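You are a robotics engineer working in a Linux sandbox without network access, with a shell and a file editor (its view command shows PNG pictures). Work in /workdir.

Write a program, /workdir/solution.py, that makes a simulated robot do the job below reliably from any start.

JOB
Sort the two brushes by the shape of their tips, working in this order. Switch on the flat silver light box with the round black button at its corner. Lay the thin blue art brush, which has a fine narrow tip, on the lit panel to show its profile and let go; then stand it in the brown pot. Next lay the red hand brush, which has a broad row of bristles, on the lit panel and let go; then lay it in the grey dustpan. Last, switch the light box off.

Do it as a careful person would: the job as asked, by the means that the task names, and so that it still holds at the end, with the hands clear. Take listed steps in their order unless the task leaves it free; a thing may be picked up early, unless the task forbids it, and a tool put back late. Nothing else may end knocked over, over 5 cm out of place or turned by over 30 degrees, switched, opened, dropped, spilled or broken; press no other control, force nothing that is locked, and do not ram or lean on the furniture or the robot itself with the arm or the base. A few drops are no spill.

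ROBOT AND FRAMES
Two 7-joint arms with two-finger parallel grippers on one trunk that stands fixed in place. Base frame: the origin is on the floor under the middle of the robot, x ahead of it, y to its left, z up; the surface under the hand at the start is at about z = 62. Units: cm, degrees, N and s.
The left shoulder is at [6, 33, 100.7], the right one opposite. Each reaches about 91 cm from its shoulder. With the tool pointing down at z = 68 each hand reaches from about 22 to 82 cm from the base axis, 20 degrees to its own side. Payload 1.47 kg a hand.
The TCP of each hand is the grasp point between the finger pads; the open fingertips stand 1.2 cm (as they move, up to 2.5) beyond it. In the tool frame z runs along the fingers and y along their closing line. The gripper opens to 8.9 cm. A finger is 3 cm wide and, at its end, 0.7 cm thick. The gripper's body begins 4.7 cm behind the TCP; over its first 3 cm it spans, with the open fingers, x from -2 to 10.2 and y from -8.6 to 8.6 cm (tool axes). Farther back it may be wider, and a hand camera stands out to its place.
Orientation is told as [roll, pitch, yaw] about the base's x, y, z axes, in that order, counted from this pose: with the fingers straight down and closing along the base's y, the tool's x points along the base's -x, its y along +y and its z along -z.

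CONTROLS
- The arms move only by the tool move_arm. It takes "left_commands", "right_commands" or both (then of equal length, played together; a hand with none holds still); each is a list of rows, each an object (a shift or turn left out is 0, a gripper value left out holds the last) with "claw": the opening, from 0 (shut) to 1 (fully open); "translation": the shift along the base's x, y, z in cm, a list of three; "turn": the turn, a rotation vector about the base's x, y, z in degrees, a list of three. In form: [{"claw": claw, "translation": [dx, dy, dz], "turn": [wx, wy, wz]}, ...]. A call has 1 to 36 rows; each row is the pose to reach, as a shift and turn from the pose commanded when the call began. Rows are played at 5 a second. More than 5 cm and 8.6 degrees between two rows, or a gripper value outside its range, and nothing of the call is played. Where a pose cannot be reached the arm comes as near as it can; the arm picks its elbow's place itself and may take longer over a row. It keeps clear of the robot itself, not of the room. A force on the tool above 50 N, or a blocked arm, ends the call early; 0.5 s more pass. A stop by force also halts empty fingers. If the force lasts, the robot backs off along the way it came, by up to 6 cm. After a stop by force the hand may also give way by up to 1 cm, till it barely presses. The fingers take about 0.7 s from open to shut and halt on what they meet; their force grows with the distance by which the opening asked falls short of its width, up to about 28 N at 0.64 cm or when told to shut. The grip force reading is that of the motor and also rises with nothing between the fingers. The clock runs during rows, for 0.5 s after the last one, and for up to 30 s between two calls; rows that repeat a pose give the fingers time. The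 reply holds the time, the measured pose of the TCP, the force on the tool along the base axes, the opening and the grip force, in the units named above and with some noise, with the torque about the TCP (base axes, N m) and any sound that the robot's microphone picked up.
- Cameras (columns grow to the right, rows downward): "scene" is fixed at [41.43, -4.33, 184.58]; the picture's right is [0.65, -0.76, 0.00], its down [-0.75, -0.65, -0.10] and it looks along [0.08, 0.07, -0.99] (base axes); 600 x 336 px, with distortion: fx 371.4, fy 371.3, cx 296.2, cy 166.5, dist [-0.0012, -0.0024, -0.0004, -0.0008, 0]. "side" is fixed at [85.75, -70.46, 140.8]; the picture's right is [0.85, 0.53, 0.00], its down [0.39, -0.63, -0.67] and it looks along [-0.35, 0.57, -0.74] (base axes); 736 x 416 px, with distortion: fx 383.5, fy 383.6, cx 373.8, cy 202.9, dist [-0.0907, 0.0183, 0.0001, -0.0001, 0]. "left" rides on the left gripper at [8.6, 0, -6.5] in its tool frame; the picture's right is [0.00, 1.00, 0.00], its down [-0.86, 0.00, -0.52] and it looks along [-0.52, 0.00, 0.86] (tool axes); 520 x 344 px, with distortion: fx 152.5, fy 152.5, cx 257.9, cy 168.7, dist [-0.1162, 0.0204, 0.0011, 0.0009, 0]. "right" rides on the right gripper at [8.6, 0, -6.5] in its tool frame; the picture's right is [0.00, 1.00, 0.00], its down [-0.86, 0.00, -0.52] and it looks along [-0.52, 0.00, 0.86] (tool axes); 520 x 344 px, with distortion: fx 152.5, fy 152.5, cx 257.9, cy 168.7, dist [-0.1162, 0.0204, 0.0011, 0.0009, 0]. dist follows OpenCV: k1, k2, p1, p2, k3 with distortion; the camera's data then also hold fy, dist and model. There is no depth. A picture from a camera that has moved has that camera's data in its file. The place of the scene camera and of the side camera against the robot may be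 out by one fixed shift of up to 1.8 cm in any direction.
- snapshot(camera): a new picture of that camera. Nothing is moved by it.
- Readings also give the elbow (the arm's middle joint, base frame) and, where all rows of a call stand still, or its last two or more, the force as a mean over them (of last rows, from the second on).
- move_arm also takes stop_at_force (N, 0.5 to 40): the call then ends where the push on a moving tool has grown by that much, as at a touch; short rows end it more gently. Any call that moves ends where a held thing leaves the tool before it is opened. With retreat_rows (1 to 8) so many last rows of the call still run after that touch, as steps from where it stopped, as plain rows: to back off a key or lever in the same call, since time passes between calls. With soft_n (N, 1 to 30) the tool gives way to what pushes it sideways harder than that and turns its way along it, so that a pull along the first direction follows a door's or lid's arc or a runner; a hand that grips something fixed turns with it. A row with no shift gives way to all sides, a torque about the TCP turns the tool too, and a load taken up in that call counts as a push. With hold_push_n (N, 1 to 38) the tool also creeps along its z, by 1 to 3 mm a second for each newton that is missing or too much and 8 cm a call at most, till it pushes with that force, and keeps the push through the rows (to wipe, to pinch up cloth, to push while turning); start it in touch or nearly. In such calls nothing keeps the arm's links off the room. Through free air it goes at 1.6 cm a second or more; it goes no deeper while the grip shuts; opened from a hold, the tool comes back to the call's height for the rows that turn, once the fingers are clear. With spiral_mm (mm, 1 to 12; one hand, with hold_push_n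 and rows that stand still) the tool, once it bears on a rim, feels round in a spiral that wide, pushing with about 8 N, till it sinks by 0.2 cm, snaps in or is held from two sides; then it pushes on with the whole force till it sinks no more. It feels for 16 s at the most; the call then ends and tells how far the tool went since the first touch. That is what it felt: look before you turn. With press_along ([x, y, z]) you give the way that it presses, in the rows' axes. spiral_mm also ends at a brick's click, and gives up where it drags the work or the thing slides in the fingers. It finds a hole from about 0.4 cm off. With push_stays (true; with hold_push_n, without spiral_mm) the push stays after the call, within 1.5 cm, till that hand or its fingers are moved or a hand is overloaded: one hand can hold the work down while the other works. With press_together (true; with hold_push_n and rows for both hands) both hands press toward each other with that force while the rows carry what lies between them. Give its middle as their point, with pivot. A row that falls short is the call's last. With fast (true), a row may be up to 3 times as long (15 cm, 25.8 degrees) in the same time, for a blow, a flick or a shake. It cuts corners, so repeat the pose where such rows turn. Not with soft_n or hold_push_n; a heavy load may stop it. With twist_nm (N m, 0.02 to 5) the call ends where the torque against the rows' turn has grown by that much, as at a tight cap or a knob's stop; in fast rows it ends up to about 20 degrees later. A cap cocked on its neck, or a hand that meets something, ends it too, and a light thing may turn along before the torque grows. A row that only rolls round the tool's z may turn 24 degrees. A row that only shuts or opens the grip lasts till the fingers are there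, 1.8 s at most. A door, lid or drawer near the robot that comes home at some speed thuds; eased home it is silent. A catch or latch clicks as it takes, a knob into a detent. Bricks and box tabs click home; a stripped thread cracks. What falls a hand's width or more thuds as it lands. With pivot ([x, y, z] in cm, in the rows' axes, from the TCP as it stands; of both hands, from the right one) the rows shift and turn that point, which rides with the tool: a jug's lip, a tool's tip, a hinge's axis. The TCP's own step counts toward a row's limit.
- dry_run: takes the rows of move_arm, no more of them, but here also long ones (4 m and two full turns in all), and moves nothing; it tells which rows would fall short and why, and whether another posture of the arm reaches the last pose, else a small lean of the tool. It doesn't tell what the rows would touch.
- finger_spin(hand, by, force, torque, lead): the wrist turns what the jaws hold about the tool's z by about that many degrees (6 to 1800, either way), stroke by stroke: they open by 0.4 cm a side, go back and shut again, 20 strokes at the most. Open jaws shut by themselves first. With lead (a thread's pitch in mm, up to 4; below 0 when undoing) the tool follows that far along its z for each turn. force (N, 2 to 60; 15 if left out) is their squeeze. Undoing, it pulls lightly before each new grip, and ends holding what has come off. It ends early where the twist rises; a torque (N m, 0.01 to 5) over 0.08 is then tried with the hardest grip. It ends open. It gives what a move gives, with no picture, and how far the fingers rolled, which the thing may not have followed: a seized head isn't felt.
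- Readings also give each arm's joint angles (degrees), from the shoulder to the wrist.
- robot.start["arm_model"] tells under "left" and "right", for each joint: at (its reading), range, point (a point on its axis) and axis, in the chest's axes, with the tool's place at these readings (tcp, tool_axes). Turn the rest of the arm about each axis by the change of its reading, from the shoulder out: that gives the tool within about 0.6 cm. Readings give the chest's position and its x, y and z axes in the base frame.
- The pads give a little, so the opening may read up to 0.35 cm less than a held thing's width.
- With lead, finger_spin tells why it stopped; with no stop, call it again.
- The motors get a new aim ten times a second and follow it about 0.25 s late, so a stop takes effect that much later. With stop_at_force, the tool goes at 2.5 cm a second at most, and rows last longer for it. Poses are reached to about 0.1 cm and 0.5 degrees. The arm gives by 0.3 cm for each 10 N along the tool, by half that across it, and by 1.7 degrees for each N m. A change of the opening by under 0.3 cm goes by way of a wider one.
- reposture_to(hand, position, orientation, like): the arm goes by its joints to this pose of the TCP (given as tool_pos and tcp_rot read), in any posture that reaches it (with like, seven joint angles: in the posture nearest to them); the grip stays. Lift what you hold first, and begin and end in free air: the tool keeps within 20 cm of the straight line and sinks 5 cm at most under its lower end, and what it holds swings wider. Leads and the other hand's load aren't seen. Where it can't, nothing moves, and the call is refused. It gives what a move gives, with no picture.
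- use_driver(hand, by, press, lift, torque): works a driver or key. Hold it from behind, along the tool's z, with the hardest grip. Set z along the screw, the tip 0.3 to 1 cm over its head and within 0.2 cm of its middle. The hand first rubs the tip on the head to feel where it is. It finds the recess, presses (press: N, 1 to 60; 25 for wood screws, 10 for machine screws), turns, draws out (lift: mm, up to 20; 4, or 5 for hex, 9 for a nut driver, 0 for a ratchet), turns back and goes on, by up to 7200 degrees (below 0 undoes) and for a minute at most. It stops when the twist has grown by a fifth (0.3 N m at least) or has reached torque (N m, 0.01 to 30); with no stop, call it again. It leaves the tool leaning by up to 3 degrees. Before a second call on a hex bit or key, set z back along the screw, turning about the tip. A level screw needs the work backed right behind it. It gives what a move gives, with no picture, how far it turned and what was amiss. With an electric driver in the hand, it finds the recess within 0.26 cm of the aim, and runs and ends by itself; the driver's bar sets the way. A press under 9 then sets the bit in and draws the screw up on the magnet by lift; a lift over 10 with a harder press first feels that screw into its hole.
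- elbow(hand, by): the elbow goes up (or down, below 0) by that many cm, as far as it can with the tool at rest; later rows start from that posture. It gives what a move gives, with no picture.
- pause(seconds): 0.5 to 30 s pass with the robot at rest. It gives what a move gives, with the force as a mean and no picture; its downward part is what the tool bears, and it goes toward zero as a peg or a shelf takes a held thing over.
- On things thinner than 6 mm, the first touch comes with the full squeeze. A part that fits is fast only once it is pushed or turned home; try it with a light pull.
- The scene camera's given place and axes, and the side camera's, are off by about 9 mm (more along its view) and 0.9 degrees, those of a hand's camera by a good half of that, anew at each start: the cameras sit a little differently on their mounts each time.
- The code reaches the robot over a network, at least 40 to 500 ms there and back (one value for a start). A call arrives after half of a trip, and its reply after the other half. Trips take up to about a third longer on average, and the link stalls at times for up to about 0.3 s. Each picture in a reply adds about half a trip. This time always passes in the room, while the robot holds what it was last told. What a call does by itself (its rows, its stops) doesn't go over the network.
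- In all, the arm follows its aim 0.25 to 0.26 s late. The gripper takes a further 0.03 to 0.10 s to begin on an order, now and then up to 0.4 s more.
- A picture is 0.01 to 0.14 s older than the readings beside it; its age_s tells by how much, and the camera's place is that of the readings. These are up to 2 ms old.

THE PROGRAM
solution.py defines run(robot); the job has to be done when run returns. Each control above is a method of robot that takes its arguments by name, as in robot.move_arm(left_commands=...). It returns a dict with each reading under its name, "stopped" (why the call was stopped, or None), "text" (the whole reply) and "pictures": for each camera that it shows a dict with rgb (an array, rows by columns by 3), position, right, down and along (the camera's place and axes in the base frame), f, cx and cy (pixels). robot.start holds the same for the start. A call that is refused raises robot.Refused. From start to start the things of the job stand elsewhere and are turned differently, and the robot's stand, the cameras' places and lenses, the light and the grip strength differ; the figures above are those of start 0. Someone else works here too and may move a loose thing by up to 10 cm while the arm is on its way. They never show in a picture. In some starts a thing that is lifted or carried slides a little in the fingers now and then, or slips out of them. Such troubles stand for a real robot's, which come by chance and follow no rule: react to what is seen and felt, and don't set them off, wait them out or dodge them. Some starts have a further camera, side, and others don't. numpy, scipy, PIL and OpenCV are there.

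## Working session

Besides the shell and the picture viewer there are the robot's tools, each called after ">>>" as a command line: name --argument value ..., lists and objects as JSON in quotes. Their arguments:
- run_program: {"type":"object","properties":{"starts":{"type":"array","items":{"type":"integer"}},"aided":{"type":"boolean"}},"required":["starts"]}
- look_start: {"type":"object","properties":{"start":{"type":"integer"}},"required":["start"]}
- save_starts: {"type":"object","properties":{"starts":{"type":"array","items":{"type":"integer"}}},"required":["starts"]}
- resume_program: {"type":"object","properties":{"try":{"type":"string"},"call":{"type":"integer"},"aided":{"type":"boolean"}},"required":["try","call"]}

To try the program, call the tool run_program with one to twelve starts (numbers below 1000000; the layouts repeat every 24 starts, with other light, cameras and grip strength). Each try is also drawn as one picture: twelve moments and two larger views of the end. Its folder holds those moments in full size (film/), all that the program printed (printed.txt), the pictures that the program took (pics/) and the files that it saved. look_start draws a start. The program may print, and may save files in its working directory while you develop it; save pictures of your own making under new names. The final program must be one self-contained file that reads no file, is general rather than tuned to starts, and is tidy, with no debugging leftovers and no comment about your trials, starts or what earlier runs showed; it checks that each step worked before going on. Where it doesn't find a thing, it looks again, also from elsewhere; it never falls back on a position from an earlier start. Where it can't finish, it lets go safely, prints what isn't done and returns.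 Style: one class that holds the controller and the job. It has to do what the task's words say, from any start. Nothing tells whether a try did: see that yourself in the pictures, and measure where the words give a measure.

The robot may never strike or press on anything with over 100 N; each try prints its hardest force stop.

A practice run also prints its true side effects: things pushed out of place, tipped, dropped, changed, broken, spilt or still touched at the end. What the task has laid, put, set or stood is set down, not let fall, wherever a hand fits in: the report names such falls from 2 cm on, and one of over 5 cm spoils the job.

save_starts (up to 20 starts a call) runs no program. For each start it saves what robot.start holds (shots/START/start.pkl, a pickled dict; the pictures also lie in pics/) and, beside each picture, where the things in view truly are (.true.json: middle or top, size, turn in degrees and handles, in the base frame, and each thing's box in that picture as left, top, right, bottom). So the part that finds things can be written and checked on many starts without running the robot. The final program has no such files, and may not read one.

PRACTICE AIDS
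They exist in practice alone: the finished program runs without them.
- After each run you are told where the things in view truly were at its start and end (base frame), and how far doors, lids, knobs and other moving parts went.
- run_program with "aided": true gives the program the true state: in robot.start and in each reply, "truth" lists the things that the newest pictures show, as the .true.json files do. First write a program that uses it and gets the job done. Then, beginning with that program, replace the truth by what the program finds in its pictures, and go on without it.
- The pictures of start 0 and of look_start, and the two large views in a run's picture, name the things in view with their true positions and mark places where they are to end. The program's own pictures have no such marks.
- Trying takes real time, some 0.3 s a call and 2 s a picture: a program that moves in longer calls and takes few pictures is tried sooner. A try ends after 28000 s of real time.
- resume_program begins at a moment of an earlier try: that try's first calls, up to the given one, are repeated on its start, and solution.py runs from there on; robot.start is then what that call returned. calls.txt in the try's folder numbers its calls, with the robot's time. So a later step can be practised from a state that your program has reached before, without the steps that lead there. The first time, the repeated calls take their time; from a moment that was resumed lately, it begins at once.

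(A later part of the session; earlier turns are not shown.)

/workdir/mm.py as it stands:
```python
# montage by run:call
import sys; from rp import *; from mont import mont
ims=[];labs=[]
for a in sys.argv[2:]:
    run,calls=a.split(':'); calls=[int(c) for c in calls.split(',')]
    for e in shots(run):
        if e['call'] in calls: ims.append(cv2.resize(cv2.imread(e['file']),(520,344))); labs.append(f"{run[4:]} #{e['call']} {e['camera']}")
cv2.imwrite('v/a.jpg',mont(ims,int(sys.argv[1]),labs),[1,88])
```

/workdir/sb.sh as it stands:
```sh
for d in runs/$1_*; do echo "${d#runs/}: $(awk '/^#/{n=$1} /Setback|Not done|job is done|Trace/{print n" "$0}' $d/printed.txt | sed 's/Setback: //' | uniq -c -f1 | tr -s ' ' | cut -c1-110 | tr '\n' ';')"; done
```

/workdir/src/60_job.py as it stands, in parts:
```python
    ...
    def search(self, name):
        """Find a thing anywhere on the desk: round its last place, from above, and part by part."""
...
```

>>> run_program --starts '[0,24,1,3,4,6,7,8,9,11]' --aided true

```text
start 0: the program ran to its end; ended at 286 s after 108 calls; force stops 0; side effects: none; picture: runs/040_start0/film.png
truly, at the start (base frame, cm): light box power button middle [53.0, -6.5, 64.2], slid to -0.0 (shut 0.0, open 0.2); art brush middle [46.4, 25.3, 62.5], turned 81.0 degrees; light box top top [67.9, 10.0, 64.2], turned -90.0 degrees; brush water pot middle [38.5, 52.8, 66.2], turned -123.0 degrees; hand brush middle [41.0, 3.1, 65.9], turned -90.0 degrees; dustpan middle [58.5, -30.3, 65.2], turned -13.0 degrees; light box middle [67.0, 10.0, 63.1], turned -90.0 degrees; paper blending stump middle [61.0, 43.0, 62.7], turned -90.0 degrees
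truly, at the end (base frame, cm): light box power button middle [53.0, -6.5, 64.2], slid to -0.0 (shut 0.0, open 0.2); art brush middle [38.8, 56.5, 71.9], turned 89.0 degrees; light box top top [67.9, 10.0, 64.2], turned -90.0 degrees; brush water pot middle [38.5, 52.8, 66.2], turned -123.0 degrees; hand brush middle [63.9, -27.6, 66.3], turned -123.0 degrees; dustpan middle [58.5, -30.3, 65.2], turned -13.0 degrees
truly, parts that move: light box power button slides from 0 (shut) to 2 (open) mm: -0 at the start, -0 to 1.4 on the way, -0 at the end; top plan chest drawer slides from 0 (shut) to 613 (open) mm: 0 at the start, 0 to 0 on the way, 0 at the end; second plan chest drawer slides from 0 (shut) to 613 (open) mm: 0 at the start, 0 to 0 on the way, 0 at the end; third plan chest drawer slides from 0 (shut) to 613 (open) mm: 0 at the start, 0 to 0 on the way, 0 at the end; desk lamp switch slides from 0 (shut) to 2 (open) mm: -0 at the start, -0 to -0 on the way, -0 at the end

start 24: the program ran to its end; ended at 291 s after 114 calls; force stops 0; side effects: none; picture: runs/040_start24/film.png
truly, at the start (base frame, cm): art brush middle [46.4, 25.3, 62.5], turned 81.0 degrees; light box top top [67.9, 10.0, 64.2], turned -90.0 degrees; brush water pot middle [38.5, 52.8, 66.2], turned -123.0 degrees; hand brush middle [41.0, 3.1, 65.9], turned -90.0 degrees; dustpan middle [58.5, -30.3, 65.2], turned -13.0 degrees
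truly, at the end (base frame, cm): light box power button middle [53.0, -6.5, 64.2], slid to -0.0 (shut 0.0, open 0.2); art brush middle [39.1, 56.5, 71.8], turned 82.0 degrees; light box top top [67.9, 10.0, 64.2], turned -90.0 degrees; brush water pot middle [38.5, 52.8, 66.2], turned -123.0 degrees; hand brush middle [63.6, -27.8, 66.3], turned -123.0 degrees; dustpan middle [58.5, -30.3, 65.2], turned -13.0 degrees
truly, parts that move: top plan chest drawer slides from 0 (shut) to 613 (open) mm: 0 at the start, 0 to 0 on the way, 0 at the end; second plan chest drawer slides from 0 (shut) to 613 (open) mm: 0 at the start, 0 to 0 on the way, 0 at the end; light box power button slides from 0 (shut) to 2 (open) mm: -0 at the start, -0 to 1.4 on the way, -0 at the end; third plan chest drawer slides from 0 (shut) to 613 (open) mm: 0 at the start, 0 to 0 on the way, 0 at the end; desk lamp switch slides from 0 (shut) to 2 (open) mm: -0 at the start, -0 to -0 on the way, -0 at the end

start 1: the program ran to its end; ended at 337 s after 123 calls; force stops 0; side effects: none; picture: runs/040_start1/film.png
truly, at the start (base frame, cm): light box power button middle [58.0, -6.5, 64.2], slid to -0.0 (shut 0.0, open 0.2); art brush middle [37.9, 30.8, 62.5], turned 91.0 degrees; light box top top [72.9, 10.0, 64.2], turned -90.0 degrees; brush water pot middle [52.1, 48.0, 66.2], turned -77.0 degrees; hand brush middle [46.0, 3.1, 65.9], turned -90.0 degrees; dustpan middle [66.6, -28.0, 65.2], turned 11.0 degrees; paper blending stump middle [66.0, 43.0, 62.7], turned -90.0 degrees; light box middle [72.0, 10.0, 63.1], turned -90.0 degrees
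truly, at the end (base frame, cm): light box power button middle [58.0, -6.5, 64.2], slid to -0.0 (shut 0.0, open 0.2); art brush middle [52.9, 51.7, 71.8], turned 79.0 degrees; light box top top [72.9, 10.0, 64.2], turned -90.0 degrees; brush water pot middle [52.1, 48.0, 66.2], turned -77.0 degrees; hand brush middle [70.6, -23.5, 66.3], turned -100.0 degrees; dustpan middle [66.6, -28.0, 65.2], turned 11.0 degrees; cotton rag middle [38.5, -66.4, 80.3], its own corners [[26.5, -55.3, 80.3], [27.0, -76.9, 80.4], [48.9, -76.6, 80.3], [48.5, -55.1, 80.5]], 100% lying open
truly, parts that move: light box power button slides from 0 (shut) to 2 (open) mm: -0 at the start, -0 to 1.4 on the way, -0 at the end; top plan chest drawer slides from 0 (shut) to 613 (open) mm: 0 at the start, 0 to 0 on the way, 0 at the end; second plan chest drawer slides from 0 (shut) to 613 (open) mm: 0 at the start, 0 to 0 on the way, 0 at the end; third plan chest drawer slides from 0 (shut) to 613 (open) mm: 0 at the start, 0 to 0 on the way, 0 at the end; desk lamp switch slides from 0 (shut) to 2 (open) mm: -0 at the start, -0 to -0 on the way, -0 at the end; fourth plan chest drawer slides from 0 (shut) to 613 (open) mm: 0 at the start, 0 to 0 on the way, 0 at the end

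start 3: the program ran to its end; ended at 284 s after 106 calls; force stops 0; side effects: none; picture: runs/040_start3/film.png
truly, at the start (base frame, cm): light box power button middle [58.0, -6.5, 64.2], slid to -0.0 (shut 0.0, open 0.2); art brush middle [40.5, 13.6, 62.5], turned -95.0 degrees; light box top top [72.9, 10.0, 64.2], turned -90.0 degrees; brush water pot middle [53.4, 47.0, 66.2], turned 163.0 degrees; hand brush middle [46.0, 3.1, 65.9], turned -90.0 degrees; dustpan middle [62.4, -27.8, 65.2], turned 0.0 degrees
truly, at the end (base frame, cm): light box power button middle [58.0, -6.5, 64.2], slid to -0.0 (shut 0.0, open 0.2); art brush middle [57.0, 45.8, 71.8], turned -16.0 degrees; light box top top [72.9, 10.0, 64.2], turned -90.0 degrees; brush water pot middle [53.4, 47.0, 66.2], turned 163.0 degrees; hand brush middle [67.0, -23.9, 66.3], turned -110.0 degrees; dustpan middle [62.4, -27.8, 65.2], turned 0.0 degrees; cotton rag middle [38.5, -66.4, 80.3], its own corners [[26.5, -55.3, 80.3], [27.0, -76.9, 80.4], [48.9, -76.6, 80.3], [48.5, -55.1, 80.5]], 100% lying open
truly, parts that move: light box power button slides from 0 (shut) to 2 (open) mm: -0 at the start, -0 to 1.4 on the way, -0 at the end; top plan chest drawer slides from 0 (shut) to 613 (open) mm: 0 at the start, 0 to 0 on the way, 0 at the end; second plan chest drawer slides from 0 (shut) to 613 (open) mm: 0 at the start, 0 to 0 on the way, 0 at the end; third plan chest drawer slides from 0 (shut) to 613 (open) mm: 0 at the start, 0 to 0 on the way, 0 at the end; desk lamp switch slides from 0 (shut) to 2 (open) mm: -0 at the start, -0 to -0 on the way, -0 at the end; fourth plan chest drawer slides from 0 (shut) to 613 (open) mm: 0 at the start, 0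 to 0 on the way, 0 at the end

start 4: the program ran to its end; ended at 296 s after 115 calls; force stops 0; side effects: none; picture: runs/040_start4/film.png
truly, at the start (base frame, cm): art brush middle [47.8, 23.1, 62.5], turned -43.0 degrees; light box top top [77.9, 5.0, 64.2], turned -90.0 degrees; brush water pot middle [53.7, 37.9, 66.2], turned -107.0 degrees; hand brush middle [51.0, -1.9, 65.9], turned -90.0 degrees; dustpan middle [57.0, -34.6, 65.2], turned 16.0 degrees
truly, at the end (base frame, cm): light box power button middle [63.0, -11.5, 64.2], slid to -0.0 (shut 0.0, open 0.2); art brush middle [53.4, 41.6, 71.9], turned 89.0 degrees; light box top top [77.9, 5.0, 64.2], turned -90.0 degrees; brush water pot middle [53.7, 37.9, 66.2], turned -107.0 degrees; hand brush middle [60.6, -29.5, 66.3], turned -94.0 degrees; dustpan middle [57.0, -34.6, 65.2], turned 16.0 degrees
truly, parts that move: top plan chest drawer slides from 0 (shut) to 613 (open) mm: 0 at the start, 0 to 0 on the way, 0 at the end; second plan chest drawer slides from 0 (shut) to 613 (open) mm: 0 at the start, 0 to 0 on the way, 0 at the end; light box power button slides from 0 (shut) to 2 (open) mm: -0 at the start, -0 to 1.4 on the way, -0 at the end; third plan chest drawer slides from 0 (shut) to 613 (open) mm: 0 at the start, 0 to 0 on the way, 0 at the end; desk lamp switch slides from 0 (shut) to 2 (open) mm: -0 at the start, -0 to -0 on the way, -0 at the end

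start 6: the program ran to its end; ended at 308 s after 119 calls; force stops 0; side effects: none; picture: runs/040_start6/film.png
truly, at the start (base frame, cm): light box power button middle [63.0, -16.5, 64.2], slid to -0.0 (shut 0.0, open 0.2); art brush middle [50.8, 26.9, 62.5], turned -1.0 degrees; light box top top [77.9, 0.0, 64.2], turned -90.0 degrees; brush water pot middle [56.5, 40.5, 66.2], turned -5.0 degrees; hand brush middle [54.3, 4.4, 65.9], turned -99.0 degrees; dustpan middle [60.6, -40.3, 65.2], turned 12.0 degrees; light box middle [77.0, 0.0, 63.1], turned -90.0 degrees
truly, at the end (base frame, cm): light box power button middle [63.0, -16.5, 64.2], slid to -0.0 (shut 0.0, open 0.2); art brush middle [57.7, 44.0, 71.8], turned 73.0 degrees; light box top top [77.9, 0.0, 64.2], turned -90.0 degrees; brush water pot middle [56.5, 40.5, 66.2], turned -5.0 degrees; hand brush middle [65.5, -35.1, 66.3], turned -99.0 degrees; dustpan middle [60.6, -40.3, 65.2], turned 12.0 degrees
truly, parts that move: light box power button slides from 0 (shut) to 2 (open) mm: -0 at the start, -0 to 1.4 on the way, -0 at the end; top plan chest drawer slides from 0 (shut) to 613 (open) mm: 0 at the start, 0 to 0 on the way, 0 at the end; second plan chest drawer slides from 0 (shut) to 613 (open) mm: 0 at the start, 0 to 0 on the way, 0 at the end; third plan chest drawer slides from 0 (shut) to 613 (open) mm: 0 at the start, 0 to 0 on the way, 0 at the end; desk lamp switch slides from 0 (shut) to 2 (open) mm: -0 at the start, -0 to -0 on the way, -0 at the end

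start 7: the program ran to its end; ended at 333 s after 119 calls; force stops 0; side effects: none; picture: runs/040_start7/film.png
truly, at the start (base frame, cm): light box power button middle [58.0, -11.5, 64.2], slid to -0.0 (shut 0.0, open 0.2); art brush middle [44.1, 23.6, 62.5], turned 47.0 degrees; light box top top [72.9, 5.0, 64.2], turned -90.0 degrees; brush water pot middle [41.9, 38.5, 66.2], turned -84.0 degrees; hand brush middle [46.0, -1.9, 65.9], turned -90.0 degrees; dustpan middle [73.1, -35.6, 65.2], turned -2.0 degrees
truly, at the end (base frame, cm): light box power button middle [58.0, -11.5, 64.2], slid to -0.0 (shut 0.0, open 0.2); art brush middle [41.6, 42.2, 71.8], turned 96.0 degrees; light box top top [72.9, 5.0, 64.2], turned -90.0 degrees; brush water pot middle [41.9, 38.5, 66.2], turned -84.0 degrees; hand brush middle [78.4, -32.2, 66.3], turned -112.0 degrees; dustpan middle [73.1, -35.6, 65.2], turned -2.0 degrees
truly, parts that move: light box power button slides from 0 (shut) to 2 (open) mm: -0 at the start, -0 to 1.4 on the way, -0 at the end; top plan chest drawer slides from 0 (shut) to 613 (open) mm: 0 at the start, 0 to 0 on the way, 0 at the end; second plan chest drawer slides from 0 (shut) to 613 (open) mm: 0 at the start, 0 to 0 on the way, 0 at the end; third plan chest drawer slides from 0 (shut) to 613 (open) mm: 0 at the start, 0 to 0 on the way, 0 at the end; desk lamp switch slides from 0 (shut) to 2 (open) mm: -0 at the start, -0 to -0 on the way, -0 at the end

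start 8: the program ran to its end; ended at 351 s after 131 calls; force stops 0; side effects: none; picture: runs/040_start8/film.png
truly, at the start (base frame, cm): art brush middle [48.5, 20.3, 62.5], turned -52.0 degrees; light box top top [77.9, 10.0, 64.2], turned -90.0 degrees; brush water pot middle [59.4, 37.4, 66.2], turned -174.0 degrees; hand brush middle [48.1, -6.8, 65.9], turned -92.0 degrees; dustpan middle [71.5, -26.9, 65.2], turned -174.0 degrees
truly, at the end (base frame, cm): light box power button middle [63.0, -6.5, 64.2], slid to -0.0 (shut 0.0, open 0.2); art brush middle [61.4, 40.5, 71.8], turned 58.0 degrees; light box top top [77.9, 10.0, 64.2], turned -90.0 degrees; brush water pot middle [59.4, 37.4, 66.2], turned -174.0 degrees; hand brush middle [63.8, -27.6, 66.3], turned 136.0 degrees; dustpan middle [71.5, -26.9, 65.2], turned -174.0 degrees; fixative sprayer trigger middle [19.5, -65.7, 98.0], turned to -0.0 degrees (shut 0.0, open 20.0); fixative sprayer middle [21.0, -63.0, 91.2], turned 60.0 degrees; cotton rag middle [43.5, -66.4, 80.3], its own corners [[31.5, -55.3, 80.3], [32.0, -76.9, 80.4], [53.9, -76.6, 80.3], [53.5, -55.1, 80.5]], 100% lying open
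truly, parts that move: top plan chest drawer slides from 0 (shut) to 613 (open) mm: 0 at the start, 0 to 0 on the way, 0 at the end; second plan chest drawer slides from 0 (shut) to 613 (open) mm: 0 at the start, 0 to 0 on the way, 0 at the end; light box power button slides from 0 (shut) to 2 (open) mm: -0 at the start, -0 to 1.3 on the way, -0 at the end; third plan chest drawer slides from 0 (shut) to 613 (open) mm: 0 at the start, 0 to 0 on the way, 0 at the end; fixative sprayer trigger turns from 0 (shut) to 20 (open) degrees: -0 at the start, -0 to -0 on the way, -0 at the end; desk lamp switch slides from 0 (shut) to 2 (open) mm: -0 at the start, -0 to -0 on the way, -0 at the end

start 9: the program ran to its end; ended at 371 s after 133 calls; force stops 0; side effects: none; picture: runs/040_start9/film.png
truly, at the start (base frame, cm): light box power button middle [58.0, -6.5, 64.2], slid to -0.0 (shut 0.0, open 0.2); art brush middle [37.5, 4.2, 62.5], turned 90.0 degrees; light box top top [72.9, 10.0, 64.2], turned -90.0 degrees; brush water pot middle [50.9, 49.8, 66.2], turned 131.0 degrees; hand brush middle [46.0, 3.1, 65.9], turned -90.0 degrees; dustpan middle [81.6, -30.4, 65.2], turned 162.0 degrees; paper blending stump middle [66.0, 43.0, 62.7], turned -90.0 degrees; light box middle [72.0, 10.0, 63.1], turned -90.0 degrees; desk lamp middle [80.5, 40.0, 84.8], turned -65.0 degrees; top plan chest drawer middle [65.5, 7.0, 53.2], slid to 0.0 (shut 0.0, open 61.3)
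truly, at the end (base frame, cm): art brush middle [51.1, 53.5, 71.9], turned 86.0 degrees; light box top top [72.9, 10.0, 64.2], turned -90.0 degrees; brush water pot middle [50.9, 49.8, 66.2], turned 131.0 degrees; hand brush middle [72.0, 9.6, 66.0], turned -119.0 degrees; dustpan middle [81.6, -30.4, 65.2], turned 162.0 degrees; cotton rag middle [38.5, -66.4, 80.3], its own corners [[26.5, -55.3, 80.3], [27.0, -76.9, 80.4], [48.9, -76.6, 80.3], [48.5, -55.1, 80.5]], 100% lying open
truly, parts that move: light box power button slides from 0 (shut) to 2 (open) mm: -0 at the start, -0 to 1.4 on the way, -0 at the end; top plan chest drawer slides from 0 (shut) to 613 (open) mm: 0 at the start, 0 to 0 on the way, 0 at the end; second plan chest drawer slides from 0 (shut) to 613 (open) mm: 0 at the start, 0 to 0 on the way, 0 at the end; third plan chest drawer slides from 0 (shut) to 613 (open) mm: 0 at the start, 0 to 0 on the way, 0 at the end; desk lamp switch slides from 0 (shut) to 2 (open) mm: -0 at the start, -0 to -0 on the way, -0 at the end

start 11: the program ran to its end; ended at 323 s after 132 calls; force stops 0; side effects: none; picture: runs/040_start11/film.png
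truly, at the start (base frame, cm): light box power button middle [58.0, -6.5, 64.2], slid to -0.0 (shut 0.0, open 0.2); art brush middle [51.7, 15.5, 62.5], turned 87.0 degrees; light box top top [72.9, 10.0, 64.2], turned -90.0 degrees; brush water pot middle [41.4, 53.3, 66.2], turned -18.0 degrees; hand brush middle [46.0, 3.1, 65.9], turned -90.0 degrees; dustpan middle [61.6, -30.8, 65.2], turned -3.0 degrees
truly, at the end (base frame, cm): light box power button middle [58.0, -6.5, 64.2], slid to -0.0 (shut 0.0, open 0.2); art brush middle [40.0, 56.8, 71.8], turned 111.0 degrees; light box top top [72.9, 10.0, 64.2], turned -90.0 degrees; brush water pot middle [41.4, 53.3, 66.2], turned -18.0 degrees; hand brush middle [67.1, -27.3, 66.3], turned -113.0 degrees; dustpan middle [61.6, -30.8, 65.2], turned -3.0 degrees
truly, parts that move: light box power button slides from 0 (shut) to 2 (open) mm: -0 at the start, -0 to 1.3 on the way, -0 at the end; top plan chest drawer slides from 0 (shut) to 613 (open) mm: 0 at the start, 0 to 0 on the way, 0 at the end; second plan chest drawer slides from 0 (shut) to 613 (open) mm: 0 at the start, 0 to 0 on the way, 0 at the end; third plan chest drawer slides from 0 (shut) to 613 (open) mm: 0 at the start, 0 to 0 on the way, 0 at the end; desk lamp switch slides from 0 (shut) to 2 (open) mm: -0 at the start, -0 to -0 on the way, -0 at the end
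```

```bash
cd /workdir && ./sb.sh 040 | cut -c1-700; echo; sed -n '/^#96 /,$p' runs/040_start9/printed.txt | cut -c1-200 | head -120
```

```text
040_start0:  1 #108 The job is done.;
040_start1:  1 #123 The job is done.;
040_start11:  1 #132 The job is done.;
040_start24:  1 #114 The job is done.;
040_start3:  1 #106 The job is done.;
040_start4:  1 #115 The job is done.;
040_start6:  1 #119 The job is done.;
040_start7:  1 #119 The job is done.;
040_start8:  1 #131 The job is done.;
040_start9:  1 #60 the art brush is not between the fingers; 10 #119 no way to bring the hand brush to the dustpan; 1 #133 Not done: lay the hand brush in the dustpan;

#96 move l t265 p[44.87, 33.06, 109.71] r[-0.3, 0.1, 28.0] F[-0.3, 0.4, 0.7] w8.89 q[65, -31, -49, 112, -22, 89, -131] 
#97 repo l t267 p[44.85, 33.07, 109.74] r[0.0, -0.1, 28.0] F[-0.4, 0.2, 0.7] w8.89 q[0, -17, 0, 113, 0, 84, -152] 
#98 move r t272 p[54.52, -29.33, 92.89] r[0.1, -12.4, -136.3] F[-0.2, 0.3, 0.1] w8.87 q[1, 13, 8, 106, -9, 72, -32] 
#99 move r t277 p[64.02, -25.81, 76.06] r[0.2, -24.7, 115.4] F[0.0, 0.0, 0.1] w8.87 q[0, 46, -1, 86, 26, 63, 49] 
#100 snap right
   pot: False [50.9 49.  62.   0. ]  d0.7 sc [0] 
   dustpan: False [ 82.  -30.6  62.  162. ]  d1.6 sc [0] 
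   hand brush: True [ 59.5 -16.2  62.  296.3] brush on its right d0.7 sc [0, 0, (0.62, 0.84), (0.96, 1.0)] err [1.3 1.2] -1 tilt 90
#101 move r t281 p[63.66, -24.34, 73.3] r[0.2, -24.7, 116.0] F[-1.0, 0.6, 0.6] w8.87 q[1, 48, 0, 86, 26, 59, 49] 
#102 move r t286 p[61.91, -20.94, 65.2] r[0.2, -24.7, 116.0] F[-0.4, 0.3, -1.1] w8.87 q[4, 56, 2, 88, 29, 50, 47] 
#103 snap right
   between_fingers ['right', 'hand brush'] -> True  (0.0s)
#104 move r t289 p[61.89, -20.94, 65.21] r[0.3, -24.7, 116.4] F[0.3, 0.2, -0.4] w6.13 q[4, 56, 2, 88, 28, 50, 47] 
#105 move r t291 p[61.9, -20.85, 69.24] r[0.1, -24.6, 116.4] F[1.2, 0.5, -3.0] w6.13 q[4, 50, 1, 90, 28, 52, 48] 
   out_of_balance ['right'] -> False  (0.0s)
   plan_ending ['light box'] -> (np.float64(5.831897697792216), array([ 70.4,   5.2,  67.3, 420. ,  25. ]))  (0.7s)
#106 move r t296 p[70.41, 5.31, 75.35] r[-0.1, -24.6, 60.2] F[0.2, -0.6, -2.9] w6.13 q[35, 60, -10, 69, 37, 35, 124] 
#107 move r t301 p[70.51, 5.2, 67.39] r[0.0, -25.0, 60.1] F[0.1, -0.4, -1.7] w6.13 q[33, 70, -7, 63, 38, 30, 121] stopped in row 22 (right hand): the force on the tool changed by as much as was asked;
   set_down [] -> 0.05248264100993083  (0.0s)
#108 move r t303 p[70.43, 5.22, 67.37] r[-0.1, -25.0, 60.2] F[0.2, 0.0, 0.2] w8.87 q[33, 70, -7, 64, 38, 29, 121] 
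#109 move r t305 p[67.8, 0.83, 78.29] r[0.2, -24.8, 60.1] F[-0.3, 0.5, 0.2] w8.87 q[33, 47, -8, 86, 39, 31, 118] 
#110 snap right
   pot: True [50.9 49.  62.   0. ]  d0.7 sc [(0.61, 1.0)] err [ 0.  -0.8] -0 tilt 0
   dustpan: False [ 82.  -30.6  62.  162. ]  d1.6 sc [0] 
   hand brush: True [ 73.6   9.6  64.2 239. ] brush on its right d0.7 sc [0, 0, (0.65, 0.79), (1.0, 1.0)] err [ 1.3 -0.3] -1 tilt 90
   panel_has_moved [] -> False  (0.0s)
   plan_grasp ['hand brush', 'dustpan'] -> (np.float64(5.5043927930152226), 'right', array([  5.4,  -0. ,   3.1, 180. ,  25. ]), 0)  (0.4s)
   plan_grasp ['hand brush', 'dustpan'] -> (np.float64(5.5043927930152226), 'right', array([  5.4,  -0. ,   3.1, 180. ,  25. ]), 0)  (0.3s)
#111 move r t310 p[68.2, 0.71, 78.2] r[0.2, -24.8, 59.1] F[-0.5, 0.0, -0.4] w8.87 q[33, 48, -9, 85, 39, 31, 119] 
#112 snap right
   pot: True [50.9 49.  62.   0. ]  d0.7 sc [(0.67, 1.0)] err [ 0.  -0.8] -0 tilt 0
   dustpan: False [ 82.  -30.6  62.  162. ]  d1.6 sc [0] 
   hand brush: True [ 73.7  10.1  64.2 238.9] brush on its right d0.7 sc [0, 0, (0.64, 0.79), (0.99, 1.0)] err [1.4 0.2] -1 tilt 90
#113 move r t314 p[68.93, 2.2, 75.53] r[0.2, -24.8, 58.6] F[-0.7, 0.2, 0.2] w8.87 q[34, 53, -8, 80, 39, 30, 120] 
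#114 move r t320 p[70.88, 5.47, 67.28] r[0.1, -24.8, 58.6] F[0.0, 0.0, -0.1] w8.87 q[34, 71, -8, 61, 38, 30, 124] 
#115 snap right
   between_fingers ['right', 'hand brush'] -> True  (0.0s)
#116 move r t322 p[70.88, 5.49, 67.32] r[0.2, -24.8, 58.6] F[-1.3, -0.7, 1.3] w6.16 q[34, 71, -8, 61, 38, 30, 124] 
#117 move r t324 p[70.83, 5.55, 71.32] r[0.0, -24.8, 58.7] F[1.0, 1.1, -2.4] w6.16 q[34, 66, -9, 65, 37, 32, 125] 
   out_of_balance ['right'] -> False  (0.0s)
   plan_ending ['dustpan'] -> (np.float64(4.224601331765046), array([ 67.9, -29.9,  65.4, 372. ,  25. ]))  (0.1s)
#118 move r t329 p[67.85, -29.86, 73.38] r[0.0, -24.7, 12.2] F[-0.3, 0.2, -2.4] w6.16 q[19, 41, -13, 109, 58, 11, 123] 
#119 snap right
   in hand: off [1.7 0.9 1.7] tilt 88
   pot: False [50.9 49.  62.   0. ]  d0.7 sc [0] 
   dustpan: True [ 75.7 -17.   62.  357.8]  d23.3 sc [(0.27, 0.32)] err [-5.9 13.4] -164 tilt 0
   plan_ending ['dustpan'] -> (np.float64(808.0346772448502), array([ 90.8, -16.7,  65.4, 557.8,  25. ]))  (0.1s)
Setback: no way to bring the hand brush to the dustpan
   plan_ending ['dustpan'] -> (np.float64(808.0346772448502), array([ 90.8, -16.7,  65.4, 557.8,  25. ]))  (0.1s)
Setback: no way to bring the hand brush to the dustpan
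   plan_ending ['dustpan'] -> (np.float64(808.0346772448502), array([ 90.8, -16.7,  65.4, 557.8,  25. ]))  (0.1s)
Setback: no way to bring the hand brush to the dustpan
   plan_ending ['dustpan'] -> (np.float64(808.0346772448502), array([ 90.8, -16.7,  65.4, 557.8,  25. ]))  (0.1s)
Setback: no way to bring the hand brush to the dustpan
   plan_ending ['dustpan'] -> (np.float64(808.0346772448502), array([ 90.8, -16.7,  65.4, 557.8,  25. ]))  (0.1s)
Setback: no way to bring the hand brush to the dustpan
   plan_ending ['dustpan'] -> (np.float64(808.0346772448502), array([ 90.8, -16.7,  65.4, 557.8,  25. ]))  (0.1s)
Setback: no way to bring the hand brush to the dustpan
   plan_ending ['dustpan'] -> (np.float64(808.0346772448502), array([ 90.8, -16.7,  65.4, 557.8,  25. ]))  (0.1s)
Setback: no way to bring the hand brush to the dustpan
   plan_ending ['dustpan'] -> (np.float64(808.0346772448502), array([ 90.8, -16.7,  65.4, 557.8,  25. ]))  (0.1s)
Setback: no way to bring the hand brush to the dustpan
   plan_ending ['dustpan'] -> (np.float64(808.0346772448502), array([ 90.8, -16.7,  65.4, 557.8,  25. ]))  (0.1s)
Setback: no way to bring the hand brush to the dustpan
   plan_ending ['dustpan'] -> (np.float64(808.0346772448502), array([ 90.8, -16.7,  65.4, 557.8,  25. ]))  (0.1s)
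Setback: no way to bring the hand brush to the dustpan
   plan_ending ['light box'] -> (np.float64(15.584584967363716), array([ 70.4,   5.2,  67.3, 420. ,  25. ]))  (0.2s)
#120 move r t336 p[70.32, 5.28, 75.27] r[0.1, -24.8, 59.5] F[-0.4, 0.1, -2.5] w6.16 q[35, 59, -9, 70, 37, 34, 124] 
#121 move r t341 p[70.46, 5.14, 67.35] r[0.2, -24.9, 59.5] F[-0.8, -0.5, -1.4] w6.16 q[33, 70, -7, 64, 38, 30, 122] stopped in row 21 (right hand): the force on the tool changed by as much as was aske
   set_down [] -> 0.012482641009924578  (0.0s)
#122 move r t343 p[70.47, 5.26, 67.31] r[0.1, -25.0, 59.6] F[-0.2, 0.1, -0.9] w8.82 q[33, 70, -7, 64, 38, 29, 122] 
#123 move r t345 p[67.87, 0.91, 78.17] r[-0.2, -24.8, 60.1] F[-0.2, 0.4, -0.2] w8.82 q[33, 48, -8, 86, 38, 31, 118] 
#124 snap right
   pot: True [50.9 49.  62.   0. ]  d0.7 sc [(0.64, 1.0)] err [ 0.  -0.8] -0 tilt 0
   dustpan: False [ 75.7 -17.   62.  357.8]  d23.3 sc [0] 
   hand brush: True [ 73.4   9.5  64.2 239.6] brush on its right d0.7 sc [0, 0, (0.66, 0.79), (1.0, 1.0)] err [ 1.4 -0.1] -1 tilt 90
   panel_has_moved [] -> False  (0.0s)
#125 move r t350 p[58.03, -6.61, 84.81] r[0.0, -0.1, 60.3] F[0.0, -0.5, 0.2] w0.0 q[48, 31, -25, 98, 16, 54, 137] 
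#126 snap right
   pot: False [50.9 49.  62.   0. ]  d0.7 sc [0] 
   dustpan: False [ 75.7 -17.   62.  357.8]  d23.3 sc [0] 
   glow [] -> 1.6257121562957764  (0.0s)
#127 move r t352 p[58.17, -6.26, 69.93] r[0.0, -0.1, 60.4] F[0.0, -0.5, -0.4] w0.0 q[44, 47, -19, 98, 22, 39, 133] 
#128 move r t356 p[58.17, -6.25, 66.64] r[0.0, 0.0, 60.3] F[-0.5, 0.7, 2.0] w0.0 q[43, 52, -17, 96, 24, 36, 132] stopped in row 12 (right hand): the force on the tool changed by as much as was asked; 
#129 move r t358 p[58.13, -6.43, 84.77] r[0.0, -0.1, 60.3] F[0.2, -0.4, -0.4] w0.0 q[48, 31, -25, 97, 16, 54, 137] 
#130 snap right
   glow [] -> 0.8339111804962158  (0.0s)
#131 elbo r t360 p[58.2, -6.41, 84.8] r[0.0, 0.0, 59.9] F[-0.1, -0.1, 0.3] w0.0 q[34, 29, -8, 98, 5, 53, 144] 
#132 move r t366 p[60.64, -19.77, 97.15] r[-0.1, 0.4, -164.1] F[-0.1, -1.0, -0.3] w8.87 q[7, 18, 7, 94, -2, 68, -1] 
#133 move r t371 p[45.09, -33.05, 109.54] r[0.0, 0.1, -28.2] F[0.2, 0.2, 0.1] w8.87 q[1, -17, -1, 113, 0, 84, -152] 
Not done: lay the hand brush in the dustpan
.
.
.
                                                                                                                                                                                                        
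```

View /workdir/runs/040_start9/film.png

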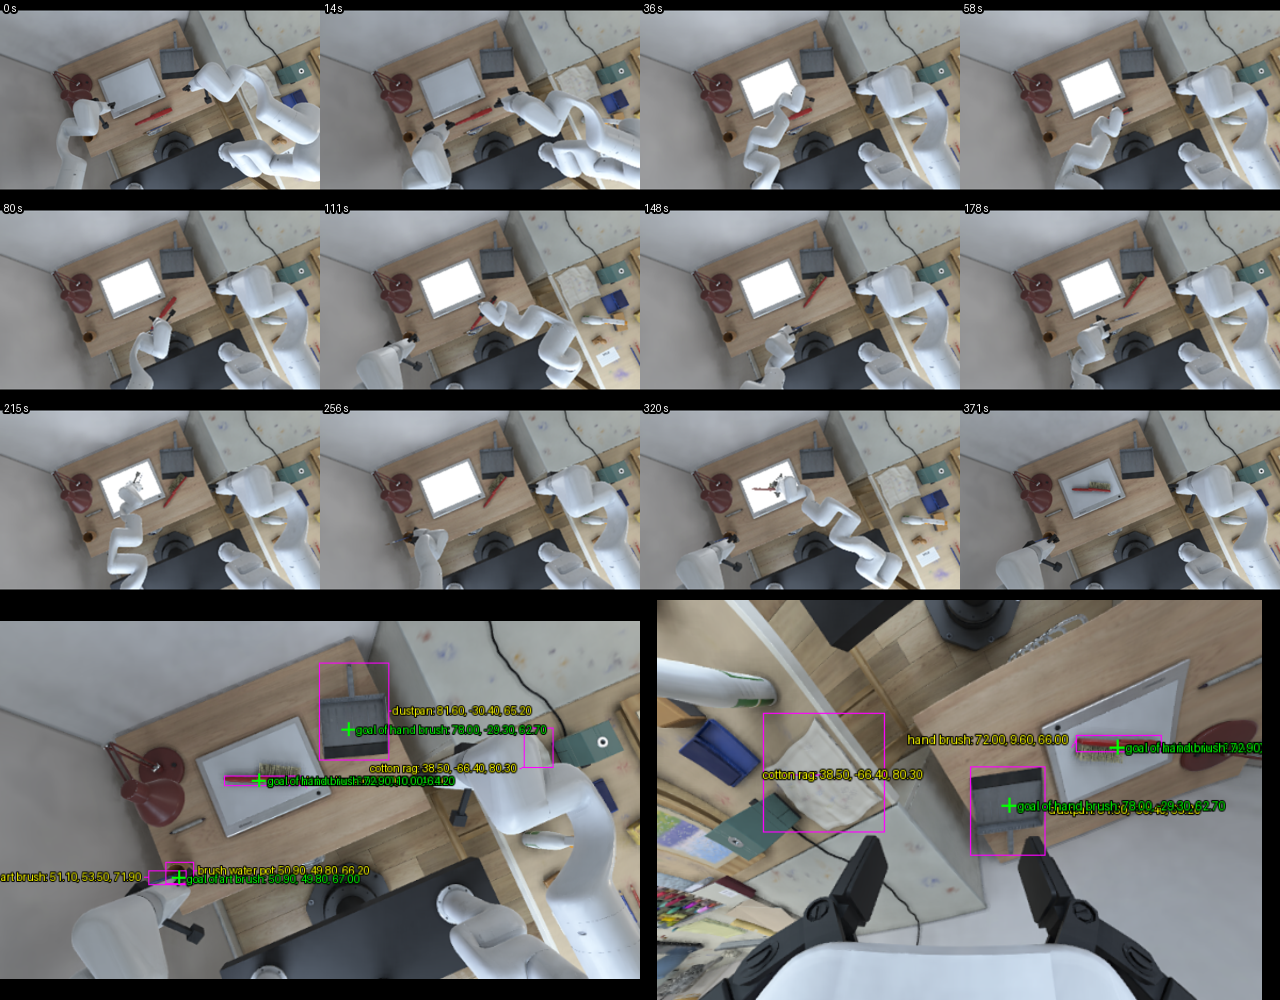

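```bash
cd /workdir && sed -n '/^#33 /,/^#63 /p' runs/040_start9/printed.txt | grep -v "pot:\|dustpan:" | cut -c1-190; python3 mm.py 2 040_start9:47,54,56,119,50,52,53,55
```

```text
#33 move l t75 p[47.07, -7.3, 80.06] r[-0.1, -0.1, 119.6] F[0.2, 0.2, -0.5] w6.31 q[37, 32, 9, 102, -7, 46, -12] 
#34 snap left
   art brush: True [37.8  2.9 62.  91. ]  d0.9 sc [(0.47, 1.0)] err [ 0.3 -1.3] 1 tilt 0
   hand brush: True [ 46.   -4.4  62.  298.7]  d0.7 sc [(1.0, 1.0), 0, 0, 0] err [0.4 0.1] -1 tilt 0
CROWDED gap 0.8
#35 move l t80 p[39.78, -0.48, 89.02] r[-0.2, 0.2, 119.7] F[-1.0, 0.0, -0.9] w8.89 q[34, 6, 11, 123, -2, 51, -14] 
#36 snap left
   art brush: True [37.8  5.  62.  89.7]  d1.1 sc [(0.58, 1.0), 0] err [0.3 0.8] -0 tilt 0
   plan_grasp ['art brush', 'light box'] -> (np.float64(11.02589966056603), 'left', array([  6. ,  -0. ,   2.8, 180. ,  11. ]), 25)  (2.3s)
   plan_grasp ['art brush', 'light box'] -> (np.float64(2.456362345371222), 'left', array([  1.3,  -0. ,   2.9, 180. ,  20. ]), 0)  (3.8s)
   hindered ['light box'] -> True  (3.9s)
   plan_grasp ['hand brush', 'desk'] -> (np.float64(1.6842855622522748), 'right', array([  3. ,   0. ,   6.2, 180. ,   0. ]), 0)  (1.4s)
#37 move l t92 p[45.04, 32.97, 109.62] r[0.2, 0.0, 27.9] F[0.3, 0.6, -0.3] w8.89 q[14, -17, -11, 113, -4, 84, -149] 
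#38 move r t97 p[55.19, -20.1, 94.94] r[-0.2, -0.2, -134.5] F[0.1, -0.2, 0.4] w6.3 q[3, 9, 13, 110, -2, 62, -29] 
#39 move r t101 p[47.45, -7.0, 80.21] r[0.0, -0.2, 118.8] F[0.6, 0.0, -0.9] w6.3 q[24, 18, 8, 124, -4, 38, 96] 
#40 snap right
   art brush: True [37.6  2.8 62.  91. ]  d1.0 sc [(0.57, 1.0)] err [ 0.1 -1.4] 1 tilt 0
   hand brush: True [ 46.   -4.1  62.  298.8]  d0.8 sc [(0.99, 1.0), 0, 0, 0] err [0.4 0.4] -1 tilt 0
#41 move r t105 p[47.51, -6.74, 77.22] r[0.0, -0.2, 118.8] F[-0.3, -0.5, 0.1] w6.3 q[25, 22, 7, 124, -4, 34, 97] 
#42 move r t111 p[47.41, -6.81, 68.25] r[0.0, -0.2, 118.8] F[0.1, -0.1, -0.3] w6.3 q[27, 35, 4, 122, -6, 22, 98] 
#43 snap right
   between_fingers ['right', 'hand brush'] -> True  (0.0s)
#44 move r t113 p[47.4, -6.8, 68.27] r[0.0, -0.2, 118.8] F[0.8, -0.5, -0.1] w3.6 q[27, 35, 5, 122, -6, 23, 98] 
#45 move r t115 p[47.42, -6.69, 72.27] r[0.0, -0.2, 118.8] F[-1.1, 0.1, -2.4] w3.6 q[25, 29, 7, 123, -7, 28, 98] 
   out_of_balance ['right'] -> False  (0.0s)
   plan_ending ['desk'] -> (np.float64(1.3834135095582525), array([ 63.1, -18.7,  68.2, 478.8,   0. ]))  (0.1s)
#46 move r t119 p[63.07, -18.7, 76.25] r[0.0, -0.2, 118.8] F[1.0, -0.3, -2.5] w3.6 q[10, 38, 5, 99, -4, 43, 78] 
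#47 move r t124 p[63.12, -18.72, 68.98] r[0.0, -0.2, 118.8] F[-0.9, 0.4, -2.4] w3.6 q[11, 47, 4, 97, -4, 36, 78] stopped in row 17 (right hand): the force on the tool changed by as much as w
   set_down [] -> 0.7541360134997888  (0.0s)
#48 move r t126 p[63.15, -18.72, 68.99] r[0.0, -0.1, 118.8] F[0.5, -0.1, 0.8] w6.36 q[11, 47, 4, 97, -4, 36, 78] 
#49 move r t128 p[63.06, -18.69, 80.95] r[0.0, -0.1, 118.8] F[-0.5, -0.2, -0.7] w6.36 q[11, 33, 4, 98, -3, 49, 77] 
#50 snap right
   art brush: False [37.6  2.8 62.  91. ]  d1.0 sc [0] 
   hand brush: True [ 59.5 -16.5  62.  295.6] brush on its right d0.8 sc [0, 0, (0.65, 0.82), (0.99, 1.0)] err [1.3 0.9] -1 tilt 90
   plan_grasp ['art brush', 'light box'] -> (np.float64(2.440306543432574), 'left', array([ -0.1,   0. ,   2.9,   0. , -22. ]), 0)  (3.7s)
#51 move r t139 p[49.56, -17.96, 95.3] r[0.2, 0.1, -134.5] F[0.2, 0.6, 0.2] w8.87 q[0, -1, 19, 120, 0, 60, -27] 
#52 move r t144 p[45.08, -32.93, 109.73] r[0.1, 0.2, -28.0] F[-0.4, -0.5, -0.9] w8.87 q[2, -17, -2, 112, 0, 84, -152] 
#53 move l t148 p[37.63, 7.07, 76.01] r[0.2, 21.8, 90.7] F[0.8, 0.6, 0.4] w3.04 q[28, 11, 10, 146, 60, 18, -109] 
#54 snap left
   art brush: True [37.7  4.6 62.  89.4]  d0.6 sc [(0.88, 1.0), 0] err [0.2 0.4] -1 tilt 0
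   plan_grasp ['art brush', 'light box'] -> (np.float64(2.45722163527387), 'left', array([  1.3,  -0. ,   2.9, 180. ,  20. ]), 0)  (3.6s)
   hindered ['light box'] -> False  (0.0s)
#55 move l t157 p[37.68, 8.43, 80.06] r[0.3, 1.1, 179.8] F[-0.2, 0.4, 0.2] w3.04 q[35, 4, 3, 144, -1, 31, 39] 
#56 move l t161 p[37.63, 9.99, 76.01] r[0.0, -20.1, -90.7] F[0.1, 0.2, -0.1] w3.04 q[31, 9, 4, 149, 57, 19, 70] 
#57 snap left
   art brush: True [37.2  4.3 62.  89.7]  d0.6 sc [(0.7, 1.0), 0] err [-0.3  0.1] -0 tilt 0
#58 move l t164 p[37.14, 8.56, 73.25] r[0.0, -20.1, -90.2] F[0.4, 1.1, 0.5] w3.04 q[30, 15, 8, 146, 67, 15, 63] 
#59 move l t169 p[37.21, 5.67, 64.85] r[0.0, -20.1, -90.2] F[-0.5, -0.3, 1.3] w3.04 q[31, 35, 12, 133, 93, 9, 38] stopped in row 23 (left hand): the force on the tool changed by as much as w
#60 snap left
   between_fingers ['left', 'art brush'] -> False  (0.0s)
Setback: the art brush is not between the fingers
#61 move l t172 p[37.09, 8.58, 73.21] r[0.0, -20.1, -90.2] F[0.3, -0.6, 0.8] w3.04 q[32, 15, 6, 146, 68, 15, 62] 
#62 move l t175 p[37.26, 8.36, 89.0] r[0.1, 0.4, -90.1] F[0.1, -0.5, 0.9] w8.85 q[42, -8, -3, 139, -1, 49, 129] 
#63 snap left
```

View /workdir/v/a.jpg

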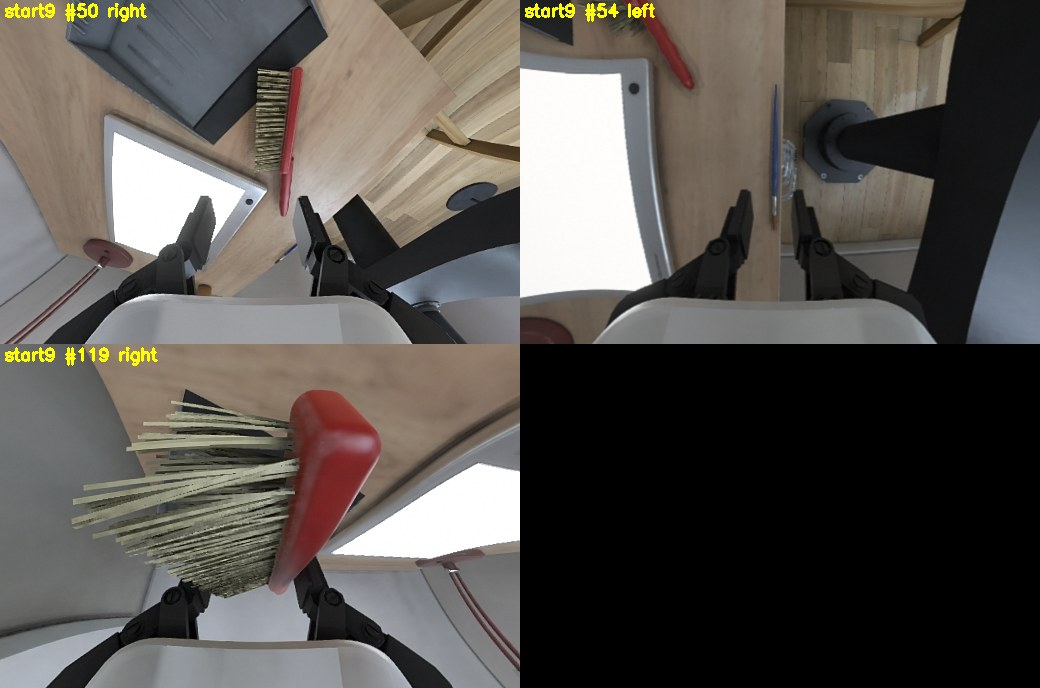

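```bash
cd /workdir && for d in runs/03[2-9]_* runs/040_*; do awk '/plan_ending ..dustpan/{f=1} f&&/dustpan: /{print FILENAME, $0; f=0}' $d/printed.txt; done | sed 's/runs.//; s/.printed.txt//' | grep -o "^[^ ]*\|True\|False\| d[0-9.inf]* \|sc .*" | paste - - - - | sort -t'd' -k2 -n | awk '{print}' | sort -k3.2 -n | tail -22
```

```text
038_start145	True	 d1.0 	sc [(0.84, 0.87)] 
038_start146	True	 d1.0 	sc [(0.84, 0.87)] 
038_start148	True	 d1.1 	sc [(0.82, 0.85)] 
038_start161	True	 d1.3 	sc [(0.75, 0.76)] 
039_start10	True	 d4.2 	sc [(0.51, 0.51)] err [-0.1 -0.2] -1 tilt 0
039_start12	True	 d1.5 	sc [(0.71, 0.73)] err [-0.3 -0.1] -2 tilt 0
039_start147	True	 d3.8 	sc [(0.53, 0.53)] err [ 0.2 -0.3] 1 tilt 0
039_start15	True	 d1.0 	sc [(0.87, 0.87)] err [ 0.3 -0. ] -1 tilt 0
039_start19	True	 d2.5 	sc [(0.51, 0.62)] err [ 0.8 -0. ] -0 tilt 0
039_start2	True	 d1.1 	sc [(0.83, 0.85)] err [-0.3  0.5] -1 tilt 0
039_start5	True	 d3.3 	sc [(0.53, 0.6)] err [0.6 0.1] -2 tilt 0
040_start0	True	 d1.0 	sc [(0.86, 0.87)] err [-0.1  0.2] -0 tilt 0
040_start1	True	 d2.5 	sc [(0.59, 0.6)] err [-0.1 -0.3] -2 tilt 0
040_start11	True	 d1.9 	sc [(0.64, 0.67)] err [ 0.2 -0.3] -2 tilt 0
040_start24	True	 d1.7 	sc [(0.67, 0.7)] err [-0.7 -0.4] -0 tilt 0
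040_start3	True	 d1.9 	sc [(0.66, 0.67)] err [-0.3 -0.2] 0 tilt 0
040_start4	True	 d8.6 	sc [(0.39, 0.39)] err [ 0.  -0.3] -0 tilt 0
040_start6	True	 d1.1 	sc [(0.85, 0.85)] err [-0.2 -0.1] -0 tilt 0
040_start7	True	 d1.5 	sc [(0.71, 0.72)] err [ 0.2 -0.2] 0 tilt 0
040_start8	True	 d3.0 	sc [(0.63, 0.63)] err [ 0.9 -0.7] -2 tilt 0
040_start9	False	 d23.3 	sc [0] 
040_start9	True	 d23.3 	sc [(0.27, 0.32)] err [-5.9 13.4] -164 tilt 0
```

```bash
cd /workdir && for d in runs/0[2-4][0-9]_*; do [ -f $d/printed.txt ] && awk '/plan_ending ..dustpan/{f=1} f&&/dustpan: /{print FILENAME, $0; f=0}' $d/printed.txt; done | python3 -c "
import sys,re
R=[]
for l in sys.stdin:
    m=re.search(r'runs/(\S+)/pr.*(True|False).* d([0-9.inf]+) sc (.*)',l)
    if m: R.append((float(m[3]),m[1],m[2],m[4]))
print(len(R))
for r in sorted(R)[-28:]: print(r)
"
```

```text
147
(3.3, '031_start115', 'True', '[(0.43, 0.57)] ')
(3.3, '035_start21', 'True', '[(0.41, 0.55)] err [0.5 0.3] 0 tilt 0')
(3.3, '039_start5', 'True', '[(0.53, 0.6)] err [0.6 0.1] -2 tilt 0')
(3.4, '023_start70', 'True', '[(0.57, 0.59)] ')
(3.4, '026_start94', 'True', '[(0.56, 0.59)] ')
(3.4, '036_start128', 'True', '[(0.59, 0.6)] ')
(3.5, '034_start22', 'True', '[(0.53, 0.59)] err [ 0.2 -0. ] 2 tilt 0')
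(3.6, '022_start67', 'True', '[(0.45, 0.56)] ')
(3.6, '026_start95', 'True', '[(0.51, 0.54)] ')
(3.8, '039_start147', 'True', '[(0.53, 0.53)] err [ 0.2 -0.3] 1 tilt 0')
(3.9, '030_start105', 'True', '[(0.49, 0.56)] ')
(4.1, '023_start71', 'True', '[(0.51, 0.51)] ')
(4.2, '039_start10', 'True', '[(0.51, 0.51)] err [-0.1 -0.2] -1 tilt 0')
(4.4, '032_start10', 'True', '[(0.5, 0.51)] err [-0.1 -0.3] -0 tilt 0')
(4.7, '023_start66', 'True', '[(0.37, 0.49)] ')
(4.7, '025_start90', 'True', '[(0.37, 0.48)] ')
(5.2, '026_start101', 'True', '[(0.48, 0.51)] ')
(6.0, '038_start143', 'True', '[(0.43, 0.45)] ')
(8.0, '025_start76', 'True', '[(0.38, 0.4)] ')
(8.4, '026_start100', 'True', '[(0.4, 0.4)] ')
(8.6, '040_start4', 'True', '[(0.39, 0.39)] err [ 0.  -0.3] -0 tilt 0')
(9.4, '025_start76', 'True', '[(0.37, 0.38)] ')
(23.3, '040_start9', 'False', '[0] ')
(23.3, '040_start9', 'True', '[(0.27, 0.32)] err [-5.9 13.4] -164 tilt 0')
(inf, '023_start71', 'False', '[0] ')
(inf, '024_start76', 'False', '[0] ')
(inf, '024_start76', 'False', '[0] ')
(inf, '025_start83', 'False', '[0] ')
```

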